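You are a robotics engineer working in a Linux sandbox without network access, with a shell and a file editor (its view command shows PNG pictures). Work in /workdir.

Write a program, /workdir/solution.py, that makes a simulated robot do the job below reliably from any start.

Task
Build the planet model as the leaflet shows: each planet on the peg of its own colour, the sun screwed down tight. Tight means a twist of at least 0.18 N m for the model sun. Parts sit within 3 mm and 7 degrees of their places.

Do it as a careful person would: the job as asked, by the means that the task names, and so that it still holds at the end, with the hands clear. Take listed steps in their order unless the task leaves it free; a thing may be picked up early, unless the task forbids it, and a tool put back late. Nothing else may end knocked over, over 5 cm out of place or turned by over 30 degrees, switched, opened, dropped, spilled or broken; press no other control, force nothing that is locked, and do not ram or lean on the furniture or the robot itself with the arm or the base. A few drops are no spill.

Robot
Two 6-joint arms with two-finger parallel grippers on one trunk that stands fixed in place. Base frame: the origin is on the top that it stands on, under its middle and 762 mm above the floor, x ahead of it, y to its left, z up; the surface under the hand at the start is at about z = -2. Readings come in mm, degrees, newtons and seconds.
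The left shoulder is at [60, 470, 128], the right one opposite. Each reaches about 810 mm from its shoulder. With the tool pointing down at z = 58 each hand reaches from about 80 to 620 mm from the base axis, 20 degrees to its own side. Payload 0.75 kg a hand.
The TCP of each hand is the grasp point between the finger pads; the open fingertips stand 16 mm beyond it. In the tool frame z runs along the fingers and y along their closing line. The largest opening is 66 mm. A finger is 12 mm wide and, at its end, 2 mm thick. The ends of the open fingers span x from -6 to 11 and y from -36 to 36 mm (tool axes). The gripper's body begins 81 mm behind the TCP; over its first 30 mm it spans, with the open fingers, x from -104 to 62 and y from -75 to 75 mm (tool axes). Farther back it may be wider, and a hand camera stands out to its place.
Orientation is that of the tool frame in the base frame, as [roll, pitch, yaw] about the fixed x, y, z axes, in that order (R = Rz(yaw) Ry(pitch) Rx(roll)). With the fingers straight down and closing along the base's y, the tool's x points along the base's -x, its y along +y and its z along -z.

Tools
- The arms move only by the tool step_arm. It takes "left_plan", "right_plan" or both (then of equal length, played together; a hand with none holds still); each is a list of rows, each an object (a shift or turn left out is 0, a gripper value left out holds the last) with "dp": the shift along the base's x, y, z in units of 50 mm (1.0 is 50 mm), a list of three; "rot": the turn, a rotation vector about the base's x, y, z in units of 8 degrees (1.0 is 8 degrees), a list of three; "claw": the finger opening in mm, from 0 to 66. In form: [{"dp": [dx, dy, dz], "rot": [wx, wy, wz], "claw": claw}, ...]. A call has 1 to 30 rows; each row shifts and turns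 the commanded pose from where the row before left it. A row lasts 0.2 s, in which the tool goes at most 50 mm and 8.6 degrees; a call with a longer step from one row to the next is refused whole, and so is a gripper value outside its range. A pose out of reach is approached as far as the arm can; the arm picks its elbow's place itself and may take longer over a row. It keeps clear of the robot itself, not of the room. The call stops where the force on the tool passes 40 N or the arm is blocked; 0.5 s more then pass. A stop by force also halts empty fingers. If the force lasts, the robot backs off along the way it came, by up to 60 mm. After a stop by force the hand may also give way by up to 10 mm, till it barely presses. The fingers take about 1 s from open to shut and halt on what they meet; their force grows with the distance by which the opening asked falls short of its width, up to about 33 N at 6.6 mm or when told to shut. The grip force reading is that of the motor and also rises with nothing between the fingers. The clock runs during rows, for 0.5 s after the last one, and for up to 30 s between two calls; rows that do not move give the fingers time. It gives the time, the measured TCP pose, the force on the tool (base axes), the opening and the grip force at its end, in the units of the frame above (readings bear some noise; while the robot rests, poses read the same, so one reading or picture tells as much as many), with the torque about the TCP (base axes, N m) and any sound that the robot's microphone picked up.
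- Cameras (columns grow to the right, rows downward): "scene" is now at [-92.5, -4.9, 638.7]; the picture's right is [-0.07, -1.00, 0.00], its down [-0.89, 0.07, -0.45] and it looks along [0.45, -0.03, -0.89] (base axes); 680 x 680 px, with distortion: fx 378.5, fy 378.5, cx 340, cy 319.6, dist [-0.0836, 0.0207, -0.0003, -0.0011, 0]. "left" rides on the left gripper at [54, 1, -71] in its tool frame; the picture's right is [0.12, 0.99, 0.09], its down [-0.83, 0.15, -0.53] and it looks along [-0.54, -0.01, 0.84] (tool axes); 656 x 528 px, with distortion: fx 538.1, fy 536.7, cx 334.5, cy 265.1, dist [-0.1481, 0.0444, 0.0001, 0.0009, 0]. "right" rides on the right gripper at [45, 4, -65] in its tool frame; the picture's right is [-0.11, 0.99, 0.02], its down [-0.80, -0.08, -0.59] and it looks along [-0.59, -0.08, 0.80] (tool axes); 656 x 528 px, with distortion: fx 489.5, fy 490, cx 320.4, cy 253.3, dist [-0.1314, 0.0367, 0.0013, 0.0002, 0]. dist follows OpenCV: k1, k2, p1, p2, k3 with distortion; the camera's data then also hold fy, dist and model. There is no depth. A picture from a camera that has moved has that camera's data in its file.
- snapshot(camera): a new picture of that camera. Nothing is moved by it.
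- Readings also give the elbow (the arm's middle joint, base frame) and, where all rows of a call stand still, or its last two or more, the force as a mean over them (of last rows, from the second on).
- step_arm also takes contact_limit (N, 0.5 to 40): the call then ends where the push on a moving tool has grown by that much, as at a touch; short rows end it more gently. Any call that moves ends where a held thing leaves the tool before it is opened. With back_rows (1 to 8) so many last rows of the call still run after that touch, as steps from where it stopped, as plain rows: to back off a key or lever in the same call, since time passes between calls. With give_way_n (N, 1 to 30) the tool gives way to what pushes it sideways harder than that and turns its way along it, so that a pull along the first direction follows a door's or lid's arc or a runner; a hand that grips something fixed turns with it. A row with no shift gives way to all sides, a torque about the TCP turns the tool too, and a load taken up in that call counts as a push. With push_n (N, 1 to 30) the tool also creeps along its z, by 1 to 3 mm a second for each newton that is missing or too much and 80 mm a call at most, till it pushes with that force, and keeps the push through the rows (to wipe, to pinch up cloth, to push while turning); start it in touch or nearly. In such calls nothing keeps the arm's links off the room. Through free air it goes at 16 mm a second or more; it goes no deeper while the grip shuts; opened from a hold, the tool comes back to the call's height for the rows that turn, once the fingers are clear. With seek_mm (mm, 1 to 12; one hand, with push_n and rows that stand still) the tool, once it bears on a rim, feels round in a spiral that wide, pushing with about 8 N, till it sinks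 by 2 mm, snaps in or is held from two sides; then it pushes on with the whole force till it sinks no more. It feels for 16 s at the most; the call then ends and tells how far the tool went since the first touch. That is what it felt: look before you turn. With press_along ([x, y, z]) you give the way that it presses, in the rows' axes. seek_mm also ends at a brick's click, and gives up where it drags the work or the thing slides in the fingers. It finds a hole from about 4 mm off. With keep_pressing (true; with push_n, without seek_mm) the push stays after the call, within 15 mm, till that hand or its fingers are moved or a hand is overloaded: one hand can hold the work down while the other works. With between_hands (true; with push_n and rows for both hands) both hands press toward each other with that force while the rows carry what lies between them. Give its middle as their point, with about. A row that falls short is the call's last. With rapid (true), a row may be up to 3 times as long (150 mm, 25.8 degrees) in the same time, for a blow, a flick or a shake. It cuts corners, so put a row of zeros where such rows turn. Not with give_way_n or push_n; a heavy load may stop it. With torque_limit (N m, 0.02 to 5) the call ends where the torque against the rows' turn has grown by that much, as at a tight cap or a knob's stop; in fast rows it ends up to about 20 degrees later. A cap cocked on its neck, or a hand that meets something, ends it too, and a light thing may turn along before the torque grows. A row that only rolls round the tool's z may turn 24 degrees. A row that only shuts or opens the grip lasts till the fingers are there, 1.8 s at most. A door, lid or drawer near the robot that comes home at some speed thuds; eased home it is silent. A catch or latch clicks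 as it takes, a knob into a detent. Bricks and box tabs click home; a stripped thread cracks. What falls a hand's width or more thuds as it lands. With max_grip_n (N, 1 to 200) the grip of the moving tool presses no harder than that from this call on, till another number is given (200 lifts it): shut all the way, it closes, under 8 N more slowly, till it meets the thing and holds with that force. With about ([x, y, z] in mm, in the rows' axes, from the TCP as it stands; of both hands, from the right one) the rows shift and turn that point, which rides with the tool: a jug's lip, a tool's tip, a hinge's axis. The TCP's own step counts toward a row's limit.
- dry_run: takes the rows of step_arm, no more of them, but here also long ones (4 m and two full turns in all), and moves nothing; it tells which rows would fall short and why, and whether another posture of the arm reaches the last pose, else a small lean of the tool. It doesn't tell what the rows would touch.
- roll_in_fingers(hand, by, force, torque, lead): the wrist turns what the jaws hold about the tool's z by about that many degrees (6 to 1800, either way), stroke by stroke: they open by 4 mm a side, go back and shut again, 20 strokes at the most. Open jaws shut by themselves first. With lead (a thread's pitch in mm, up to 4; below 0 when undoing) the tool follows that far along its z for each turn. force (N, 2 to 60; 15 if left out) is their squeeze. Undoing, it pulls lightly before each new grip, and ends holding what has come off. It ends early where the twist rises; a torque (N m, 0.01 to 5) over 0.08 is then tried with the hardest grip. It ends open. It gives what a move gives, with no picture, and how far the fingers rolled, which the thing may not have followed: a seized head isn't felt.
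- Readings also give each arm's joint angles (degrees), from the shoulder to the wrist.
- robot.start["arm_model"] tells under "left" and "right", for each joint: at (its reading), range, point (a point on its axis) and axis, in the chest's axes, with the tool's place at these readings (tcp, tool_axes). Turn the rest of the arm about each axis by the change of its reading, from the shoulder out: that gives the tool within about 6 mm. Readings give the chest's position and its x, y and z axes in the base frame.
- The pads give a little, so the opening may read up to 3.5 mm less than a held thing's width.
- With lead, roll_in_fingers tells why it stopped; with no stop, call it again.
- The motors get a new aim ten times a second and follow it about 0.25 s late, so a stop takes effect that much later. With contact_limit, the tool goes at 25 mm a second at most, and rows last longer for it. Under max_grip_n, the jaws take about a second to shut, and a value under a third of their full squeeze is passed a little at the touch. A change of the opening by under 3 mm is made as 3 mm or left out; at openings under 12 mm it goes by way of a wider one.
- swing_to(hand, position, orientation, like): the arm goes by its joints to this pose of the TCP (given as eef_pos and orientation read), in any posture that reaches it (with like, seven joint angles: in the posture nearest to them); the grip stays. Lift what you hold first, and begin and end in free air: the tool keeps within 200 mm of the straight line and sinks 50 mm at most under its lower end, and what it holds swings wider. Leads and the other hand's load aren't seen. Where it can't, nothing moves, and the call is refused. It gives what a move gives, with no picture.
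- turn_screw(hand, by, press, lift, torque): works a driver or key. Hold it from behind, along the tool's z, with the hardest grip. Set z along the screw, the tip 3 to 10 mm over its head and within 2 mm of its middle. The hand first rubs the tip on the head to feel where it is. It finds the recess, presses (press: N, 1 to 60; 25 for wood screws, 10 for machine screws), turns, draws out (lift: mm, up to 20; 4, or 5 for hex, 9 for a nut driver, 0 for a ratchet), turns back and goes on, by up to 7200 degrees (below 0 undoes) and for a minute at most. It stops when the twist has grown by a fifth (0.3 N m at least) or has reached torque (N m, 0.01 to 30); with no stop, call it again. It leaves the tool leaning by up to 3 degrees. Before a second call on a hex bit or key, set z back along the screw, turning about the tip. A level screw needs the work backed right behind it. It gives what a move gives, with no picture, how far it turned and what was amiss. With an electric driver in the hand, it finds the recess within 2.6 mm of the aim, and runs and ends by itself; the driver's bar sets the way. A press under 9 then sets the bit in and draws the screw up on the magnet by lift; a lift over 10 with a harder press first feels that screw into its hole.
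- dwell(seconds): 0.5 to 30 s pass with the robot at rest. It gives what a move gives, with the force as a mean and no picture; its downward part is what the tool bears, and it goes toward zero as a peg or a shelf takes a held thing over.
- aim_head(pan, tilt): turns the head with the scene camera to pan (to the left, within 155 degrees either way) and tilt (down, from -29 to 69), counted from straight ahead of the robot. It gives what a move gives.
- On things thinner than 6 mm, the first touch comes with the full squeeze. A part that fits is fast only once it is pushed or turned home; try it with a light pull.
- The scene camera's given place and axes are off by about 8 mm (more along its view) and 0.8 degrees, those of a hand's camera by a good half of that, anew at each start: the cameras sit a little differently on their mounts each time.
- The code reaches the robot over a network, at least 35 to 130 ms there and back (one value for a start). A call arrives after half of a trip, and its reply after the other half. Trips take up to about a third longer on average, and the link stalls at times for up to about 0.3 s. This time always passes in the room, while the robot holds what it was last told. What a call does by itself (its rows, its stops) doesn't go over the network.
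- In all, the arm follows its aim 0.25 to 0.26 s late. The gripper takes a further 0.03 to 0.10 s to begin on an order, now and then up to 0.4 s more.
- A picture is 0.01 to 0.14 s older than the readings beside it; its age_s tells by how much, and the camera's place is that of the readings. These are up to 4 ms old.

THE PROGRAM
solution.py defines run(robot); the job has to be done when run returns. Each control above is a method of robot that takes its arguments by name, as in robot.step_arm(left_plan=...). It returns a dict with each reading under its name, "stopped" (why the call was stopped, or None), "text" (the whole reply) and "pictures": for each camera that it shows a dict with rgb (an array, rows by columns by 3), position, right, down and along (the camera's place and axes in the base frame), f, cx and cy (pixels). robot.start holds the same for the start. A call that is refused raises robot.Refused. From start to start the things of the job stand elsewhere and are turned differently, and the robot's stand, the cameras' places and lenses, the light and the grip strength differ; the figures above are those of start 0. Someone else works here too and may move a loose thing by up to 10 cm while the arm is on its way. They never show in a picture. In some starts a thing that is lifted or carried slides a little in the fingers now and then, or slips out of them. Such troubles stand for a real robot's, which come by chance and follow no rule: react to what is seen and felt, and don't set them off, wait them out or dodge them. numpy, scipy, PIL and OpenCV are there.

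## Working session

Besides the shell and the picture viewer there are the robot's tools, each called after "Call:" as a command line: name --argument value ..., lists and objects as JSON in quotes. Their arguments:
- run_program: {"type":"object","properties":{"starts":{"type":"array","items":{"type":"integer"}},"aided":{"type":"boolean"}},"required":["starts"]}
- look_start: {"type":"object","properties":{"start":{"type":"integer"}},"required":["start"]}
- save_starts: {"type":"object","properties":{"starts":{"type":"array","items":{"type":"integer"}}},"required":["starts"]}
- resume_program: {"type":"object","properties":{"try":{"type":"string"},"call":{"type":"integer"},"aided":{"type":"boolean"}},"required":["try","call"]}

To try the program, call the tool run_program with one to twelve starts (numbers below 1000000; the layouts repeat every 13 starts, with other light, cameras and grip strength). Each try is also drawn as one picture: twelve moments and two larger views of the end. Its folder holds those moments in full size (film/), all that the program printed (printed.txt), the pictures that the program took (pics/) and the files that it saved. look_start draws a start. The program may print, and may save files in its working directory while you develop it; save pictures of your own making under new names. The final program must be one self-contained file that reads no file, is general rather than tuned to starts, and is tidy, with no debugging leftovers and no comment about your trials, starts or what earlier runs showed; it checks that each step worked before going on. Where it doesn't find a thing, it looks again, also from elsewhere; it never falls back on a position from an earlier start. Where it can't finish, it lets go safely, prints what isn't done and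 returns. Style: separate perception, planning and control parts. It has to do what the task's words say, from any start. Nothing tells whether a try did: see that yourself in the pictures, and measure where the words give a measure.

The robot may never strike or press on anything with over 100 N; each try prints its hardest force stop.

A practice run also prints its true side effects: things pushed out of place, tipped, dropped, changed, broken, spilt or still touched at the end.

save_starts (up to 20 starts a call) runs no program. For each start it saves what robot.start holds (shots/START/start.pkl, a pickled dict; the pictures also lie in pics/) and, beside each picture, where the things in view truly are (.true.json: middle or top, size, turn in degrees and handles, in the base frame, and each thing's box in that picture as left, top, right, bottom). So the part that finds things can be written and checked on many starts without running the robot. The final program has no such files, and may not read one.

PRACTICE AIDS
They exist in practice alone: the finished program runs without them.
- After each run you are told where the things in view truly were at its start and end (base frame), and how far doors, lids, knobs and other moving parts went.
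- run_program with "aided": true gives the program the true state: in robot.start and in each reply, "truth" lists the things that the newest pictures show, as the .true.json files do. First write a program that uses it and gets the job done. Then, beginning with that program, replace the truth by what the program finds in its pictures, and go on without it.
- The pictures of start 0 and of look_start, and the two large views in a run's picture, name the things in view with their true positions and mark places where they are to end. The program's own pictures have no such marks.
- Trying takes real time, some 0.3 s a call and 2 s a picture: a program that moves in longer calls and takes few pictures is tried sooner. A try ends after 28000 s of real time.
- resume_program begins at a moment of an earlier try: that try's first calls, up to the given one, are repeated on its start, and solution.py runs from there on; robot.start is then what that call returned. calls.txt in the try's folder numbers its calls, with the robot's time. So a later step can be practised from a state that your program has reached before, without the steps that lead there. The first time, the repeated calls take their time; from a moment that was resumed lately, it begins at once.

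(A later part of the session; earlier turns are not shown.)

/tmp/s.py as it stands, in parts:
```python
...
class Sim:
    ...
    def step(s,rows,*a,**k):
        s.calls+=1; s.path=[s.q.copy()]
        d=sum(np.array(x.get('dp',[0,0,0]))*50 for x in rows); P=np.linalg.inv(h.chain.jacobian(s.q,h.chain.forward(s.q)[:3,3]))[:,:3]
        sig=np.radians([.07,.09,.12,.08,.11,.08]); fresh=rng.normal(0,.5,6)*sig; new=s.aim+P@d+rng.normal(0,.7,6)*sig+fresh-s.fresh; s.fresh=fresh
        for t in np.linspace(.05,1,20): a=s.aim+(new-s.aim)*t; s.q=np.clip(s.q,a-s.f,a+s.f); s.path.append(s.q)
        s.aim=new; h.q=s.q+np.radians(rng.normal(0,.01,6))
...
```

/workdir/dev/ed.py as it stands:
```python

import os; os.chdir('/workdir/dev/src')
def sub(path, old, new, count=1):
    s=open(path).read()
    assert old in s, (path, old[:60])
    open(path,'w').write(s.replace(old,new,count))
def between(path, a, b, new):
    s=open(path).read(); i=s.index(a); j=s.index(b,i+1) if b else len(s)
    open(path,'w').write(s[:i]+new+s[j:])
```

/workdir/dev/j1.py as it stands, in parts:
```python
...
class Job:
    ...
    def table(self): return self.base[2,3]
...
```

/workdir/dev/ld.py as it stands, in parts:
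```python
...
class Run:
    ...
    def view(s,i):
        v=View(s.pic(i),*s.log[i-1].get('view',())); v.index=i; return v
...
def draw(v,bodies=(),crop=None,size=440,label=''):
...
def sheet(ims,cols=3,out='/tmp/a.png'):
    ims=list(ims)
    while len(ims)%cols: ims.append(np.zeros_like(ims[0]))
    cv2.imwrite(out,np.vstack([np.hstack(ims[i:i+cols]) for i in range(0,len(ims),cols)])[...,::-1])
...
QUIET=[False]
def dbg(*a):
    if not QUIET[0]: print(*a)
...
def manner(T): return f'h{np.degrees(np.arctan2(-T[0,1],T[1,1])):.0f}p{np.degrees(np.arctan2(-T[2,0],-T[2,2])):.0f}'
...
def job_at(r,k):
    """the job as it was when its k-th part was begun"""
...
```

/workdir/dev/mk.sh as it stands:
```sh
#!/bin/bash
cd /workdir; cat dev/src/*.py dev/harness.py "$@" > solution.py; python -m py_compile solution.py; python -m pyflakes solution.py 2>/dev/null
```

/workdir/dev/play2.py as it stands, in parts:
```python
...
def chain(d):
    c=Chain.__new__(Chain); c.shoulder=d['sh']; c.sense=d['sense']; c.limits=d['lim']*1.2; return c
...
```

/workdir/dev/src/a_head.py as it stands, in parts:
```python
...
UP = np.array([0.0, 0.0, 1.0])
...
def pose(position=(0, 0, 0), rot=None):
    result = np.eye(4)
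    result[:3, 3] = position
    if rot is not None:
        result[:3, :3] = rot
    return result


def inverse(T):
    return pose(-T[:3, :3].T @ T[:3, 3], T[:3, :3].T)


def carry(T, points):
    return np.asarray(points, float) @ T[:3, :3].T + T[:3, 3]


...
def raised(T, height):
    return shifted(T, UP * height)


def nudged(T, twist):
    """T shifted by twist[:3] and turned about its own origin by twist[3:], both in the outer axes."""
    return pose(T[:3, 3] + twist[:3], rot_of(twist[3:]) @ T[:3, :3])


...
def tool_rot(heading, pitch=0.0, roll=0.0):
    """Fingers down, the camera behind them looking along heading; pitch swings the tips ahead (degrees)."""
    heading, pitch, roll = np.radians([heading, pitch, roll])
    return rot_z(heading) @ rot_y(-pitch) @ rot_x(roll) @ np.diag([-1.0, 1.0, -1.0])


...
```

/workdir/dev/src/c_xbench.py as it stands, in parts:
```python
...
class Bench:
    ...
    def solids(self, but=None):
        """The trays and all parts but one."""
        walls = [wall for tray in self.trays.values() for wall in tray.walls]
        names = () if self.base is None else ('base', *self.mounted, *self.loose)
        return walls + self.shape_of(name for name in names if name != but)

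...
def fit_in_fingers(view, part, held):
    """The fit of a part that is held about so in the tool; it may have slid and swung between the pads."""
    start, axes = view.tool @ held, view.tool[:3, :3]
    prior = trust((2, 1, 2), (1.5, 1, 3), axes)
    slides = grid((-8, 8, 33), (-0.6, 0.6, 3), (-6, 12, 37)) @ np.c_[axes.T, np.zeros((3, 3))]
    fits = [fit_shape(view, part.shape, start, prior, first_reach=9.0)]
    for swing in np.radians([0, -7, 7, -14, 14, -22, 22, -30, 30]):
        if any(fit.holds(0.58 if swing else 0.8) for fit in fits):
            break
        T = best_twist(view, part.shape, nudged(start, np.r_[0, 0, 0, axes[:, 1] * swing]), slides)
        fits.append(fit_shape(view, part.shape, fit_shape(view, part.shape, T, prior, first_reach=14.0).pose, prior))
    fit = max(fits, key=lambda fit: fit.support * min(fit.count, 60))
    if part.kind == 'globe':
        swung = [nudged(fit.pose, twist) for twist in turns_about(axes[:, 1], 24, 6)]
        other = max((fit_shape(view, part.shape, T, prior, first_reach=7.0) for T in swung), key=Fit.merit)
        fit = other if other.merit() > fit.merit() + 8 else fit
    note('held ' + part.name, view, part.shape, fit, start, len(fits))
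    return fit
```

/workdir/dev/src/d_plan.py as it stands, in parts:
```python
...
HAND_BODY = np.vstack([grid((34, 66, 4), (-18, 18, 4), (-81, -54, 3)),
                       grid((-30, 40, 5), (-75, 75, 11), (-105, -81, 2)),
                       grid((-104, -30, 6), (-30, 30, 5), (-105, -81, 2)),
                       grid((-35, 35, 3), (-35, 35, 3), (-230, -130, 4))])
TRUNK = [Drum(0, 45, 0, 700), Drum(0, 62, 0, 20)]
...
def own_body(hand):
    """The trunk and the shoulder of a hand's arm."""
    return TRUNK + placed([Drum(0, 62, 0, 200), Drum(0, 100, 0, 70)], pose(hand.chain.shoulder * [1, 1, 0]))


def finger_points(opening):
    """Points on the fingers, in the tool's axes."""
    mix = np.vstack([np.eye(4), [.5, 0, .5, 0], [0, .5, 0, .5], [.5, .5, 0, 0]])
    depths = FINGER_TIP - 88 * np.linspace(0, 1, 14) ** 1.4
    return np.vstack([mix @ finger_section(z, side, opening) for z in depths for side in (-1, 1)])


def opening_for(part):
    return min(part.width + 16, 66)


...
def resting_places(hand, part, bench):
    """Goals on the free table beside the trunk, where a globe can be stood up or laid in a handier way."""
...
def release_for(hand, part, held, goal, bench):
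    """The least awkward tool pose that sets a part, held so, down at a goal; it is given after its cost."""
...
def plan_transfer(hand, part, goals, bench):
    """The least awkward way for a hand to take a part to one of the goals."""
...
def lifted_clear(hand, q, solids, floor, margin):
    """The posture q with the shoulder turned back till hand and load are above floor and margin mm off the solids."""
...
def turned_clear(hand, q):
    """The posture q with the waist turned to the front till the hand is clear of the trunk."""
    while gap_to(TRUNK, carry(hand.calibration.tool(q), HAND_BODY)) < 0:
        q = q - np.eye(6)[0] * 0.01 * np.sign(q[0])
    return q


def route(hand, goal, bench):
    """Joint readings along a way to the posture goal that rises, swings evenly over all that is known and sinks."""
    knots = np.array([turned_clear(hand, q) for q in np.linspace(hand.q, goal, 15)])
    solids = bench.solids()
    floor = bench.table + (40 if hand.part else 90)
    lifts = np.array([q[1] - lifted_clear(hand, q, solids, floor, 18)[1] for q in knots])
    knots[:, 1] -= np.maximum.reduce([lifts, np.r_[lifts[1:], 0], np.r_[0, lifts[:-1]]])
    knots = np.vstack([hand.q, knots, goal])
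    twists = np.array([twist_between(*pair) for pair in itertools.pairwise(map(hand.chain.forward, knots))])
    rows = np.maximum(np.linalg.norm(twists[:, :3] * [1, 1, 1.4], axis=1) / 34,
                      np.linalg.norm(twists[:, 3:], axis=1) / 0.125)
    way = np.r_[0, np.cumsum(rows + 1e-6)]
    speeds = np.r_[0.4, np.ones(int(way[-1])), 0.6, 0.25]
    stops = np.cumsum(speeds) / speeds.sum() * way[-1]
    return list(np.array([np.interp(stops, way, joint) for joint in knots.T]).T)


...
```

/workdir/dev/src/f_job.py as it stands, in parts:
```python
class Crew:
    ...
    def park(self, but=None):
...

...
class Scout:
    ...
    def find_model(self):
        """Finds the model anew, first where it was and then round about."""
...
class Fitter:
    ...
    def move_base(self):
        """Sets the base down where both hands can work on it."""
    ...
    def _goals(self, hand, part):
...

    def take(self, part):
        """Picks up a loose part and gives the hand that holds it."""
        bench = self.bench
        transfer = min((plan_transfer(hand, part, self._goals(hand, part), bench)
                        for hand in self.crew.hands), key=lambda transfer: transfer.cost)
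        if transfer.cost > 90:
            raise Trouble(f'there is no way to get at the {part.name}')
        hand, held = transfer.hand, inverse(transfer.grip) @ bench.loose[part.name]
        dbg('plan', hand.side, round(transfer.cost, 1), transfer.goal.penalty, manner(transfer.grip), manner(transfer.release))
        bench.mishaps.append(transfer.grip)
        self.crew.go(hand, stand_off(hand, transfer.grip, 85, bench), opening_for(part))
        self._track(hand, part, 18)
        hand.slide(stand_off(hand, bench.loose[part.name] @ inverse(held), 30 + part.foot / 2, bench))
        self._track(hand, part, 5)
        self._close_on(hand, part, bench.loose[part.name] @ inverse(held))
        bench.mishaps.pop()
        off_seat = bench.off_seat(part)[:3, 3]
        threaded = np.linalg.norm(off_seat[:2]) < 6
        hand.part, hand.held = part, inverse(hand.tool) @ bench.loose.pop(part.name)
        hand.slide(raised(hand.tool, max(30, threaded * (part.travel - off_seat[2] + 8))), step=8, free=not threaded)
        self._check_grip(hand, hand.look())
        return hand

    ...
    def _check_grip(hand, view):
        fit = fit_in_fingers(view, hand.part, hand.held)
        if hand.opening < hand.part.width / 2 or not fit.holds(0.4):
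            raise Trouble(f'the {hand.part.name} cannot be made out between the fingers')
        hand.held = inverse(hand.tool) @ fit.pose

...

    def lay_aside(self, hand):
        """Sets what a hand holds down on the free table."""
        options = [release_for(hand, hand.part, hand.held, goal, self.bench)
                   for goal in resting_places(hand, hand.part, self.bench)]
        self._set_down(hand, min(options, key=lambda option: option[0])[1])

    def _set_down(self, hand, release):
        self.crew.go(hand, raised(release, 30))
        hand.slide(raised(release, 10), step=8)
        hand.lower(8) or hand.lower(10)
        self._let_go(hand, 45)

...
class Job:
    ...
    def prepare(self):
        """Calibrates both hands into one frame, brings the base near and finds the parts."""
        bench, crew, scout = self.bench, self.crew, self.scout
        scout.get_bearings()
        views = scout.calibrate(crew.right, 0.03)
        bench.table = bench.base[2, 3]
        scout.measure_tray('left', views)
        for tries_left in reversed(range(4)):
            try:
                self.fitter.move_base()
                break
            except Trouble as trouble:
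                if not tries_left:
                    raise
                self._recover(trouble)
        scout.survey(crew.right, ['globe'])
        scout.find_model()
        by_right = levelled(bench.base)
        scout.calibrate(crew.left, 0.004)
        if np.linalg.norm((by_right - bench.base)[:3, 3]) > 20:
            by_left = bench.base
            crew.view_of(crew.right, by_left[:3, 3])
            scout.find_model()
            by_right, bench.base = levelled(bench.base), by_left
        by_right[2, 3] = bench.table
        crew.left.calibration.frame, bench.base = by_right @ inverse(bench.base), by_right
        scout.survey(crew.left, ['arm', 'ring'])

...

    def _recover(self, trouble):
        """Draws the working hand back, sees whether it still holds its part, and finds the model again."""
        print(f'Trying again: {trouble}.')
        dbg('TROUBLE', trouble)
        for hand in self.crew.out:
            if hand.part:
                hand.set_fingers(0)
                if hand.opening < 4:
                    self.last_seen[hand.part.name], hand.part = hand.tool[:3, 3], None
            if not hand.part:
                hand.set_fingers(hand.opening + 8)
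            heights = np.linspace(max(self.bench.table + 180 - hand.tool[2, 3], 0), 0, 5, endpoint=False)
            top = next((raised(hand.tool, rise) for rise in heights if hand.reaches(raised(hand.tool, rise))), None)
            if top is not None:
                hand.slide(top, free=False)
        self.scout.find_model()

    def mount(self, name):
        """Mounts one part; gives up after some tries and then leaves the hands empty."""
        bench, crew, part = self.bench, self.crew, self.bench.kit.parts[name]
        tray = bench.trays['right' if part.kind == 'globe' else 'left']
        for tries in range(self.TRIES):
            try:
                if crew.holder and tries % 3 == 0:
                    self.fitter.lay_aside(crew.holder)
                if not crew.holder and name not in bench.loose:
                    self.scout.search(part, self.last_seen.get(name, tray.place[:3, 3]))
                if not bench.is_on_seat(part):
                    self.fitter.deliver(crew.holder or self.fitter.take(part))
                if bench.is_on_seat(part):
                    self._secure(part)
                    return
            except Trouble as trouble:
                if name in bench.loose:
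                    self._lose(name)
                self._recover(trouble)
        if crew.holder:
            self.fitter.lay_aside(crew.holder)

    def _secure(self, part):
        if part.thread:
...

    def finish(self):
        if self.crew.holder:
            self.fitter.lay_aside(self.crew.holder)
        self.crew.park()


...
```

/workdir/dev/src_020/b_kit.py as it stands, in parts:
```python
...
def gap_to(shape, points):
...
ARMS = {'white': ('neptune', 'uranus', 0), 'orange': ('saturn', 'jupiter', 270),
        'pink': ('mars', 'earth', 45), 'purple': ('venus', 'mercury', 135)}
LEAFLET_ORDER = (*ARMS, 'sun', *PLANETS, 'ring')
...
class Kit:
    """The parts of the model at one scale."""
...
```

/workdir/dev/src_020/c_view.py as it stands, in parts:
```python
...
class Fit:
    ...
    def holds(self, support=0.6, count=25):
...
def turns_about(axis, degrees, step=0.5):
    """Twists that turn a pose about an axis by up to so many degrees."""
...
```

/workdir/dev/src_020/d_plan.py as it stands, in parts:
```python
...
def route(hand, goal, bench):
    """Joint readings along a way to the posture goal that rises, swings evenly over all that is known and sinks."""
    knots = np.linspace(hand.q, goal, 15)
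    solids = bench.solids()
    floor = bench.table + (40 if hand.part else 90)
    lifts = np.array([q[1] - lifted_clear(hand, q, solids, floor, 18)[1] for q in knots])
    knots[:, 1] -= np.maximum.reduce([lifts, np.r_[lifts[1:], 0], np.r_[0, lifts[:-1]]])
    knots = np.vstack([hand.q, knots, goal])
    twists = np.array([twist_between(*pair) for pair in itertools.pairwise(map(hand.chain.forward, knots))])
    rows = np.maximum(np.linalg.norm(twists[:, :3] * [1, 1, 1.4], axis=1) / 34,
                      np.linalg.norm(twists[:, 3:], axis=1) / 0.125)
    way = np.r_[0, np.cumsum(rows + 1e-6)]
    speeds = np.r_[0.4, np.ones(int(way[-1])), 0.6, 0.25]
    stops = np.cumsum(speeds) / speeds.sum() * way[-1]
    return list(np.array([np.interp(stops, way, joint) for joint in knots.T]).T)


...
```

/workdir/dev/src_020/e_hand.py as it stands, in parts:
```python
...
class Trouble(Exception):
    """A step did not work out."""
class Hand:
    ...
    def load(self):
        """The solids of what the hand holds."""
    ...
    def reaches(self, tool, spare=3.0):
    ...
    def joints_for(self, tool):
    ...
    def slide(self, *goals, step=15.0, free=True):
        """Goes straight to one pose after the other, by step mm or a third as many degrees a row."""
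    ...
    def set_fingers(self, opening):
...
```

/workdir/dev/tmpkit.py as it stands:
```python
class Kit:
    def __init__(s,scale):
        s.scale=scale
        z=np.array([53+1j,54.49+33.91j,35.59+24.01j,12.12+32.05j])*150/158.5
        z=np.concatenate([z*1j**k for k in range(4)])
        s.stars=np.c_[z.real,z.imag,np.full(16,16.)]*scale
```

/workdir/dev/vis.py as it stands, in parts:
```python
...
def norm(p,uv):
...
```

```bash
cd /workdir && sleep 100; tail -1 /tmp/bash_jobs.1000/5a807a351ab7/stdout; cat > /tmp/t2.py <<'E'
exec(open('/workdir/dev/ld.py').read())
for h in pickle.load(open('/workdir/runs/020_start49/held.pkl','rb')):
    if h['i']>400: print(h['i'],h['name'],h['held'][:3,3],h['held'][:3,2],'->',h['res'][:3,3],h['res'][:3,2],round(h['support'],2),h['count'])
E
python /tmp/t2.py
```

```text
020_start49 754 754 51
438 mercury [ 4.01 -0.74  2.77] [-0.21 -0.01 -0.98] -> [ 3.86 -0.56  2.72] [ 0.21 -0.01 -0.98] 0.0 0
453 venus [4.49 0.25 2.38] [-0.1   0.   -0.99] -> [ 4.63 -0.2   2.77] [-0.1  -0.02 -0.99] 0.83 101
455 venus [ 4.63 -0.2   2.77] [-0.1  -0.02 -0.99] -> [ 4.36 -0.25  3.06] [-0.11 -0.02 -0.99] 0.76 101
457 venus [ 4.36 -0.25  3.06] [-0.11 -0.02 -0.99] -> [ 4.49 -0.23  2.92] [-0.1  -0.02 -1.  ] 0.63 99
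465 venus [ 4.49 -0.23  2.92] [-0.1  -0.02 -1.  ] -> [ 4.53 -0.21  2.79] [-0.1  -0.01 -0.99] 0.69 101
473 venus [ 4.53 -0.21  2.79] [-0.1  -0.01 -0.99] -> [ 4.45 -0.22  2.8 ] [-0.11 -0.01 -0.99] 0.78 100
483 venus [ 4.45 -0.22  2.8 ] [-0.11 -0.01 -0.99] -> [-3.34 -0.91 10.73] [ 0.4  -0.01 -0.92] 0.47 57
498 earth [4.13 0.29 2.52] [-0.1  -0.01 -1.  ] -> [ 4.64 -0.32  1.07] [-0.1  -0.03 -0.99] 0.88 98
500 earth [ 4.64 -0.32  1.07] [-0.1  -0.03 -0.99] -> [ 4.62 -0.43  1.08] [-0.1  -0.03 -0.99] 0.89 98
502 earth [ 4.62 -0.43  1.08] [-0.1  -0.03 -0.99] -> [ 4.8  -0.35  0.76] [-0.1  -0.03 -1.  ] 0.83 98
510 earth [ 4.8  -0.35  0.76] [-0.1  -0.03 -1.  ] -> [ 4.9  -0.29  0.54] [-0.09 -0.03 -1.  ] 0.79 98
537 mars [ 4.9 -5.   8.5] [-0.98 -0.01 -0.22] -> [-1.46 -3.92 25.03] [-0.99  0.03 -0.16] 0.43 123
539 mars [-1.46 -3.92 25.03] [-0.99  0.03 -0.16] -> [-3.23 -2.54 32.21] [-0.95  0.06 -0.29] 0.4 127
541 mars [-3.23 -2.54 32.21] [-0.95  0.06 -0.29] -> [-0.64 -1.24 24.31] [-0.99  0.03 -0.15] 0.43 118
552 mars [-0.64 -1.24 24.31] [-0.99  0.03 -0.15] -> [ 1.49 -0.67 12.78] [-0.99  0.03  0.14] 0.48 120
606 mars [4.72 2.04 8.88] [-0.99 -0.   -0.12] -> [ 5.39 -0.28  8.23] [-0.99 -0.04 -0.09] 0.88 121
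608 mars [ 5.39 -0.28  8.23] [-0.99 -0.04 -0.09] -> [ 5.5  -0.23  8.06] [-1.   -0.04 -0.09] 0.84 121
610 mars [ 5.5  -0.23  8.06] [-1.   -0.04 -0.09] -> [ 5.49 -0.22  8.08] [-1.   -0.04 -0.09] 0.84 121
621 mars [ 5.49 -0.22  8.08] [-1.   -0.04 -0.09] -> [ 5.4  -0.22  7.85] [-0.99 -0.05 -0.14] 0.6 121
636 jupiter [ 4.94 -0.51  3.16] [-0.21 -0.   -0.98] -> [ 4.47 -0.28  3.17] [-0.22  0.   -0.98] 0.9 101
638 jupiter [ 4.47 -0.28  3.17] [-0.22  0.   -0.98] -> [ 4.33 -0.39  3.39] [-0.22  0.   -0.98] 0.85 101
640 jupiter [ 4.33 -0.39  3.39] [-0.22  0.   -0.98] -> [ 4.32 -0.37  3.37] [-0.22  0.   -0.98] 0.79 101
652 jupiter [ 4.32 -0.37  3.37] [-0.22  0.   -0.98] -> [ 4.42 -0.28  3.08] [-0.24 -0.   -0.97] 0.73 103
667 saturn [ 4.07 -0.4   2.36] [-0.19  0.   -0.98] -> [4.69 0.03 2.  ] [-0.17  0.04 -0.98] 0.7 149
669 saturn [4.69 0.03 2.  ] [-0.17  0.04 -0.98] -> [4.85 0.05 1.52] [-0.17  0.04 -0.98] 0.66 149
671 saturn [4.85 0.05 1.52] [-0.17  0.04 -0.98] -> [4.87 0.04 1.54] [-0.17  0.04 -0.98] 0.68 149
678 saturn [4.87 0.04 1.54] [-0.17  0.04 -0.98] -> [4.82 0.03 1.58] [-0.17  0.03 -0.99] 0.58 148
705 uranus [3.05 2.38 5.66] [-0.67 -0.25 -0.7 ] -> [-0.39  1.49  1.05] [-0.24 -0.24 -0.94] 0.3 91
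713 uranus [3.05 2.38 5.66] [-0.67 -0.25 -0.7 ] -> [1.03 1.28 1.15] [-0.89 -0.2  -0.4 ] 0.6 123
748 uranus [4.17 1.86 6.01] [-0.68 -0.   -0.73] -> [ 4.5  -0.24  6.42] [-0.68 -0.05 -0.73] 0.94 106
```

```bash
cd /workdir && cat > /tmp/t3.py <<'E'
exec(open('/workdir/dev/ld.py').read()); QUIET[0]=True
ims=[]
for name,idx in (('020_start49',(537,705,713,621)),('019_start1',(178,381,390)),('019_start2',(339,446)),('019_start3',(335,420)),('020_start48',(354,))):
    r=Run(name)
    for h in pickle.load(open(r.dir+'/held.pkl','rb')):
        if h['i'] in idx:
            v=r.view(h['i']); part=Kit(h['scale']).parts[h['name']]; held=h['held'].copy(); held[1,3]=0
            f=fit_in_fingers(v,part,held); R=inverse(v.tool)@f.pose
            print(name,h['i'],h['name'],held[:3,3],held[:3,2],'->',R[:3,3],R[:3,2],round(f.support,2),f.count,v.opening)
            ims.append(draw(v,[(part.shape,f.pose)],(carry(v.tool,[3,0,8]),45),390,f'{f.support:.2f}'))
sheet(ims,4)
E
python /tmp/t3.py
```

```text
020_start49 537 mars [4.9 0.  8.5] [-0.98 -0.01 -0.22] -> [ 5.35 -0.41  8.57] [-0.98  0.06 -0.18] 0.89 122 17.1
020_start49 621 mars [5.49 0.   8.08] [-1.   -0.04 -0.09] -> [ 5.19 -0.25  8.  ] [-0.99 -0.05 -0.15] 0.6 121 17.1
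020_start49 705 uranus [3.05 0.   5.66] [-0.67 -0.25 -0.7 ] -> [ 0.78 -0.32  1.16] [-0.21 -0.3  -0.93] 0.48 89 22.9
020_start49 713 uranus [3.05 0.   5.66] [-0.67 -0.25 -0.7 ] -> [ 1.77 -0.09  0.16] [-0.89 -0.2  -0.4 ] 0.75 125 22.9
019_start1 178 orange [ 4.16  0.   17.74] [-0.17 -0.01 -0.99] -> [ 4.11  0.02 17.71] [-0.17 -0.01 -0.99] 0.45 189 22.6
019_start1 381 mercury [1.3  0.   6.29] [-0.1  -0.07 -0.99] -> [2.35 0.02 4.11] [-0.1  -0.06 -0.99] 0.65 92 15.8
019_start1 390 mercury [1.97 0.   4.84] [-0.1  -0.06 -0.99] -> [ 1.23 -0.09  5.66] [-0.46 -0.1  -0.88] 0.58 85 15.8
019_start2 339 venus [4.58 0.   3.39] [-0.11 -0.01 -0.99] -> [4.23 0.09 3.79] [ 0.13 -0.01 -0.99] 0.49 84 19.2
019_start2 446 saturn [5.48 0.   3.75] [-0.29 -0.01 -0.96] -> [5.55 0.2  3.79] [-0.31  0.03 -0.95] 0.74 159 33.9
019_start3 335 mercury [4.92 0.   3.37] [-0.08  0.03 -1.  ] -> [ 5.31 -0.04  0.25] [ 0.43  0.03 -0.9 ] 0.63 57 14.1
019_start3 420 venus [5.07 0.   4.06] [-0.08  0.01 -1.  ] -> [-4.85 -0.15 10.69] [ 0.43  0.01 -0.9 ] 0.35 57 17.8
020_start48 354 venus [5.43 0.   3.02] [-0.13 -0.04 -0.99] -> [-4.15 -0.19 13.45] [ 0.39 -0.04 -0.92] 0.41 59 18.7
```

View /tmp/a.png

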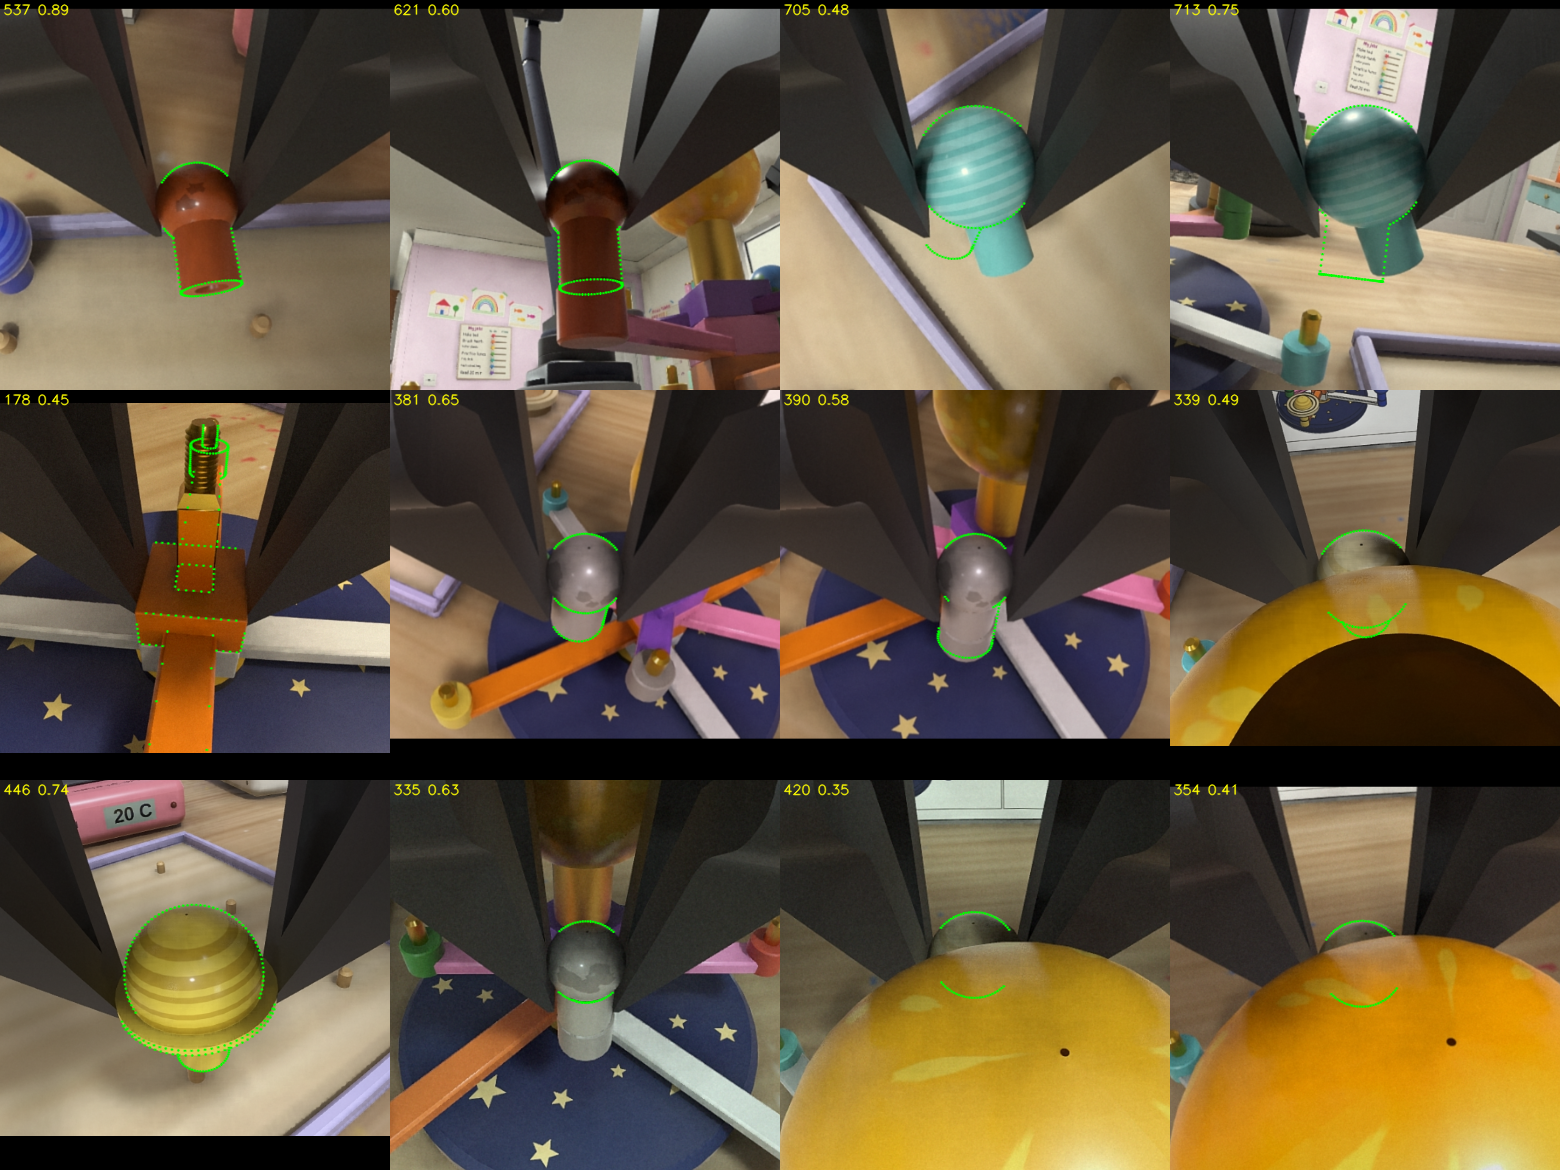

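```bash
cd /workdir && cat > /tmp/e.py <<'E'
exec(open('/workdir/dev/ed.py').read())
sub('c_xbench.py','''        swung = [nudged(fit.pose, twist) for twist in turns_about(axes[:, 1], 24, 6)]
''','''        askew = turns_about(np.cross(axes[:, 1], fit.pose[:3, 2]), 0 if fit.holds(0.8) else 36, 12)
        swung = [nudged(fit.pose, a + b) for a in turns_about(axes[:, 1], 24, 6) for b in askew]
''')
sub('f_job.py','''        hand.part, hand.held = part, inverse(hand.tool) @ bench.loose.pop(part.name)
''','''        held = inverse(hand.tool) @ bench.loose.pop(part.name)
        hand.part, hand.held = part, pose(held[:3, 3] * [1, 0, 1], held[:3, :3])
''')
E
python /tmp/e.py; cat > /tmp/t3.py <<'E'
exec(open('/workdir/dev/ld.py').read()); QUIET[0]=True
import sys
for name in sys.argv[1:]:
    r=Run(name); H=pickle.load(open(r.dir+'/held.pkl','rb')); t=time.time()
    for k,h in enumerate(H):
            if h['name'] in ARMS and H[k-1]['name']==h['name']: continue
            v=r.view(h['i']); part=Kit(h['scale']).parts[h['name']]; held=h['held'].copy()
            if H[k-1]['name']!=h['name']: held[1,3]=0
            f=fit_in_fingers(v,part,held); R=inverse(v.tool)@f.pose
            d=np.linalg.norm(carry(R,-part.foot*UP)-carry(h['res'],-part.foot*UP))
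            if d>0.8: print(name,h['i'],h['name'],held[:3,3],held[:3,2],'old',h['res'][:3,3],h['res'][:3,2],round(h['support'],2),'->',R[:3,3],R[:3,2],round(f.support,2),f.count)
    print(name,time.time()-t)
E
export OMP_NUM_THREADS=1 OPENBLAS_NUM_THREADS=1; ls runs | grep -E "^0(19|20)_" | xargs -P2 -n1 python /tmp/t3.py
```

```text
019_start2 446 saturn [5.48 0.   3.75] [-0.29 -0.01 -0.96] old [ 2.75 -0.88  7.24] [-0.4  -0.02 -0.92] 0.39 -> [5.55 0.2  3.79] [-0.31  0.03 -0.95] 0.74 159
019_start2 16.48743438720703
019_start1 20.366751432418823
019_start3 18.62650442123413
019_start4 20.85228705406189
020_start45 20.772403955459595
020_start47 18.07718324661255
020_start48 369 earth [4.89 0.   3.14] [-0.11 -0.   -0.99] old [-1.27 -1.45 11.  ] [ 0.1  -0.   -0.99] 0.58 -> [7.55 0.2  1.33] [-0.08  0.08 -0.99] 0.97 97
020_start48 18.952240467071533
020_start49 438 mercury [4.01 0.   2.77] [-0.21 -0.01 -0.98] old [ 3.86 -0.56  2.72] [ 0.21 -0.01 -0.98] 0.0 -> [3.55 0.74 4.12] [-0.56 -0.01 -0.83] 0.08 51
020_start49 537 mars [4.9 0.  8.5] [-0.98 -0.01 -0.22] old [-1.46 -3.92 25.03] [-0.99  0.03 -0.16] 0.43 -> [ 5.35 -0.41  8.57] [-0.98  0.06 -0.18] 0.89 122
020_start49 705 uranus [3.05 0.   5.66] [-0.67 -0.25 -0.7 ] old [-0.39  1.49  1.05] [-0.24 -0.24 -0.94] 0.3 -> [ 1.27 -0.43  0.73] [-0.61  0.26 -0.75] 0.87 95
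020_start49 713 uranus [3.05 2.38 5.66] [-0.67 -0.25 -0.7 ] old [1.03 1.28 1.15] [-0.89 -0.2  -0.4 ] 0.6 -> [ 0.93 -0.25  0.9 ] [-0.64  0.27 -0.72] 0.94 95
020_start49 21.043230772018433
```

```bash
cd /workdir && cat > /tmp/e.py <<'E'
exec(open('/workdir/dev/ed.py').read())
sub('f_job.py','not fit.holds(0.4):\n            raise Trouble(f\'the {hand.part.name} cannot','not fit.holds(0.45):\n            raise Trouble(f\'the {hand.part.name} cannot')
sub('f_job.py','''        for tries_left in reversed(range(4)):
            try:
                self.fitter.move_base()
                break
            except Trouble as trouble:
                if not tries_left:
                    raise
                self._recover(trouble)
''','''        self._persist(self.fitter.move_base)
''')
between('f_job.py','    def _recover(self, trouble):','    def mount(self, name):','''    def _withdraw(self, hand):
        """Sees whether a hand still holds its part and draws it back from the work."""
        if hand.part:
            hand.set_fingers(0)
            if hand.opening < 4:
                self.last_seen[hand.part.name], hand.part = hand.tool[:3, 3], None
        if not hand.part:
            hand.set_fingers(hand.opening + 8)
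        top = retreat(hand, self.bench)
        if top is not None:
            hand.slide(top, free=False)

    def _recover(self, trouble, tries=3):
        """Draws the working hand back and finds the model again."""
        print(f'Trying again: {trouble}.')
        dbg('TROUBLE', trouble)
        try:
            for hand in self.crew.out:
                self._withdraw(hand)
            self.scout.find_model()
        except Trouble as further:
            if tries == 1:
                raise
            self._recover(further, tries - 1)

    def _persist(self, step):
        """Does a step, and anew if it goes wrong."""
        for _ in range(3):
            try:
                return step()
            except Trouble as trouble:
                self._recover(trouble)
        return step()

''')
sub('f_job.py','''    def finish(self):
        if self.crew.holder:
            self.fitter.lay_aside(self.crew.holder)
        self.crew.park()
''','''    def finish(self):
        self._persist(self.fitter.lay_aside)
        self._persist(self.crew.park)
''')
sub('f_job.py','''                if crew.holder and tries % 3 == 0:
                    self.fitter.lay_aside(crew.holder)
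''','''                if tries % 3 == 0:
                    self.fitter.lay_aside()
''')
sub('f_job.py','''        if crew.holder:
            self.fitter.lay_aside(crew.holder)

    def _secure''','''        self._persist(self.fitter.lay_aside)

    def _secure''')
between('f_job.py','    def lay_aside(self, hand):','    def _set_down','''    def lay_aside(self):
        """Sets whatever is held down on the free table."""
        hand = self.crew.holder
        if hand:
            options = [release_for(hand, hand.part, hand.held, goal, self.bench)
                       for goal in resting_places(hand, hand.part, self.bench)]
            self._set_down(hand, min(options, key=lambda option: option[0])[1])

''')
sub('d_plan.py','''def route(hand, goal, bench):''','''def retreat(hand, bench):
    """A reachable pose well above the hand's present one and clear of the trunk, or None."""
    tool = hand.calibration.tool(turned_clear(hand, hand.q))
    rises = np.linspace(max(bench.table + 180 - tool[2, 3], 0), 0, 5, endpoint=False)
    return next((raised(tool, rise) for rise in rises if hand.reaches(raised(tool, rise))), None)


def route(hand, goal, bench):''')
E
python /tmp/e.py; cat > /tmp/t4.py <<'E'
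exec(open('/workdir/dev/ld.py').read()); QUIET[0]=True
import sys
for name in sys.argv[1:]:
    r=Run(name); out=[]; t=time.time()
    seen=set()
    for k,S in enumerate(r.notes['states']):
        j=job_at(r,k); n=LEAFLET_ORDER[k] if k<14 else None
        if n is None or n not in j.bench.loose: continue
        part=j.bench.kit.parts[n]
        if part.carrier not in ('base',*j.bench.mounted): continue
        tr=min((plan_transfer(h,part,j.fitter._goals(h,part),j.bench) for h in j.crew.hands),key=lambda t:t.cost)
        if tr.hand is None: out.append(n+' NONE'); continue
        held=inverse(tr.grip)@j.bench.loose[n]
        g=min(gap_to(j.bench.solids(n),carry(tr.grip,np.vstack([HAND_BODY,finger_points(o)]))) for o in np.linspace(part.width,opening_for(part),5))
        g2=min(gap_to(j.bench.solids(n),carry(tr.release,np.vstack([HAND_BODY,finger_points(o)]))) for o in (part.width,part.width+8))
        out.append(f'{n[:4]} {tr.cost:.0f}{"!" if not tr.goal.final else ""} {manner(tr.grip)} z{held[2,3]:.0f} g{g:.0f}/{g2:.0f}')
    print(name,round(time.time()-t),'|'.join(out))
E
export OMP_NUM_THREADS=1 OPENBLAS_NUM_THREADS=1; ls runs | grep -E "^0(19|20)_" | xargs -P2 -n1 python /tmp/t4.py
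```

```text
019_start1 23 whit 4 h180p9 z24 g29/7|pink 4 h43p9 z24 g22/7|purp 5 h-162p-2 z23 g19/7|sun 1 h-0p17 z3 g19/25|merc 18 h-30p44 z3 g9/6|venu 2 h180p6 z3 g10/8|eart 3 h-90p6 z3 g22/7|mars 2 h150p12 z3 g6/7|jupi 1 h60p17 z3 g7/11|satu 3 h120p22 z3 g10/12|uran 1 h90p6 z3 g10/7|nept 0 h30p6 z3 g31/11|ring 5 h-30p31 z18 g4/8
019_start2 26 whit 4 h174p10 z24 g24/7|oran 3 h11p3 z23 g21/7|pink 4 h-119p-3 z23 g27/7|purp 8 h-11p32 z25 g6/8|sun 2 h60p12 z3 g19/24|merc 2 h15p12 z3 g20/6|venu 1 h90p6 z3 g22/8|eart 2 h-45p6 z3 g8/7|mars 0 h15p6 z3 g17/7|jupi 1 h30p12 z3 g29/10|satu 2 h-30p17 z3 g9/9|uran 5 h60p12 z8 g7/10|nept 0 h-0p6 z3 g7/11|ring 22 h-45p30 z18 g1/8
019_start3 23 whit 3 h179p-0 z23 g27/7|oran 3 h13p2 z23 g33/7|pink 4 h57p1 z23 g32/7|purp 23 h-141p-13 z24 g1/7|sun 4 h-0p28 z3 g23/26|merc 2 h15p12 z3 g13/6|venu 1 h15p6 z3 g7/8|eart 4 h-30p6 z3 g13/7|mars 2 h90p6 z3 g11/7|jupi 0 h30p12 z3 g11/10|satu 0 h30p12 z3 g23/11|uran 2 h60p6 z3 g10/7|nept 0 h45p6 z3 g19/11|ring 4 h-30p21 z17 g5/8
019_start4 23 whit 4 h-176p10 z24 g25/7|oran 4 h5p12 z24 g25/7|pink 5 h54p12 z24 g20/7|purp 6 h-15p21 z24 g13/7|sun 3 h-0p22 z3 g21/26|merc 2 h15p12 z3 g20/6|venu 2 h60p12 z3 g11/8|eart 2 h-45p6 z3 g23/7|mars 0 h15p6 z3 g25/7|jupi 1 h15p17 z3 g20/11|satu 2 h45p17 z3 g33/7|uran 2 h60p6 z3 g10/8|nept 0 h45p6 z3 g7/11|ring 21 h-30p30 z18 g1/8
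020_start45 23 whit 3 h-1p11 z24 g41/7|pink 3 h-44p10 z24 g17/7|purp 5 h-46p19 z24 g8/7|sun 0 h30p12 z3 g23/25|merc 2 h15p12 z3 g10/6|venu 1 h75p6 z3 g9/8|eart 3 h-90p6 z3 g13/7|mars 1 h60p12 z3 g19/7|jupi 0 h15p12 z3 g34/8|satu 1 h-0p17 z3 g19/7|uran 0 h30p6 z3 g15/8|nept 0 h15p6 z3 g32/11|ring 8 h-30p30 z18 g4/8
020_start47 22 whit 4 h-169p9 z24 g27/7|oran 4 h-3p2 z23 g39/7|pink 3 h-55p11 z24 g30/7|purp 6 h38p31 z25 g6/8|sun 1 h60p12 z3 g18/24|merc 3 h30p12 z3 g8/6|venu 1 h45p6 z3 g32/8|eart 6 h60p6 z11 g6/9|mars 5 h30p17 z3 g5/7|jupi 1 h30p17 z3 g24/11|satu 2 h-45p22 z3 g20/11|uran 0 h45p6 z3 g14/7|nept 1 h-0p6 z3 g6/11|ring 5 h-30p31 z18 g5/8
020_start49 19 whit 4 h-178p-0 z23 g27/7|oran 3 h7p2 z23 g37/7|pink 2 h-36p12 z24 g17/7|purp 5 h47p21 z24 g13/7|sun 2 h60p6 z3 g12/23|merc 5 h15p6 z8 g7/4|venu 2 h60p6 z3 g7/5|eart 1 h-15p6 z3 g23/7|mars 1 h60p6 z3 g13/7|jupi 0 h15p12 z3 g33/10|satu 0 h30p12 z3 g18/15|uran 0 h75p6 z3 g13/10
020_start48 22 whit 4 h-171p-1 z23 g25/7|oran 3 h9p3 z23 g34/7|pink 2 h-35p12 z24 g23/7|purp 12 h-21p30 z25 g3/8|sun 2 h-60p12 z3 g23/28|merc 2 h-60p12 z3 g22/6|venu 1 h45p6 z3 g20/8|eart 2 h-15p6 z3 g19/7|mars 0 h30p6 z3 g8/7|jupi 0 h15p12 z3 g8/10|satu 0 h15p12 z3 g23/10|uran 0 h15p6 z3 g42/7|nept 0 h60p6 z3 g29/11|ring 14 h-15p30 z18 g1/8
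```

```bash
cd /workdir && cat > /tmp/t5.py <<'E'
exec(open('/workdir/dev/ld.py').read()); QUIET[0]=True
r=Run('020_start49'); j=job_at(r,len(r.notes['states'])-1); rng=np.random.default_rng(0); b=j.bench
worst=[]
for h in j.crew.hands:
  s=np.sign(h.chain.shoulder[1]); n=0
  while n<60:
    A=pose([rng.uniform(55,95),s*rng.uniform(200,260),10],tool_rot(rng.uniform(0,360),rng.uniform(-40,40)))
    B=pose([rng.uniform(140,300),rng.uniform(-120,50),80],tool_rot(rng.uniform(0,360),rng.uniform(0,60)))
    if rng.random()<.5: A,B=B,A
    if not all(h.reaches(T) and gap_to(own_body(h),carry(T,HAND_BODY))>3 for T in (A,B)): continue
    n+=1; h.q=h.joints_for(A); P=route(h,h.joints_for(B),b)
    worst.append((min(gap_to(TRUNK,carry(h.calibration.tool(q),HAND_BODY)) for q in P),min(gap_to(own_body(h)[2:],carry(h.calibration.tool(q),HAND_BODY)) for q in P),len(P)))
w=np.array(worst); print(np.sort(w[:,0])[:10],np.sort(w[:,1])[:5],w[:,2].max())
E
python /tmp/t5.py; dev/mk.sh
```

```text
[-17.33  -8.02  -6.57  -3.25  -2.66  -2.35  -2.11  -1.59  -1.36  -0.37] [ 2.33  2.83  3.61  4.99 12.51] 51.0
```

```bash
cd /workdir && cat > /tmp/e.py <<'E'
exec(open('/workdir/dev/ed.py').read())
sub('d_plan.py','''    knots = np.array([turned_clear(hand, q) for q in np.linspace(hand.q, goal, 15)])
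    solids = bench.solids()
    floor = bench.table + (40 if hand.part else 90)
    lifts = np.array([q[1] - lifted_clear(hand, q, solids, floor, 18)[1] for q in knots])
    knots[:, 1] -= np.maximum.reduce([lifts, np.r_[lifts[1:], 0], np.r_[0, lifts[:-1]]])
''','''    knots = np.linspace(hand.q, goal, 15)
    solids = bench.solids()
    floor = bench.table + (40 if hand.part else 90)
    for _ in range(2):
        knots = np.array([turned_clear(hand, q) for q in knots])
        lifts = np.array([q[1] - lifted_clear(hand, q, solids, floor, 18)[1] for q in knots])
        knots[:, 1] -= np.maximum.reduce([lifts, np.r_[lifts[1:], 0], np.r_[0, lifts[:-1]]])
''')
E
python /tmp/e.py; python /tmp/t5.py; dev/mk.sh; python dev/release.py /tmp/rel.py
```

```text
[-6.42 -2.56 -2.11 -1.57 -1.36 -0.37 -0.31  0.01  0.38  0.43] [ 2.33  2.83  3.61  4.99 12.51] 51.0
undefined set()
unused set()
unused attrs set()
in sample {'self'}
2301 lines
```

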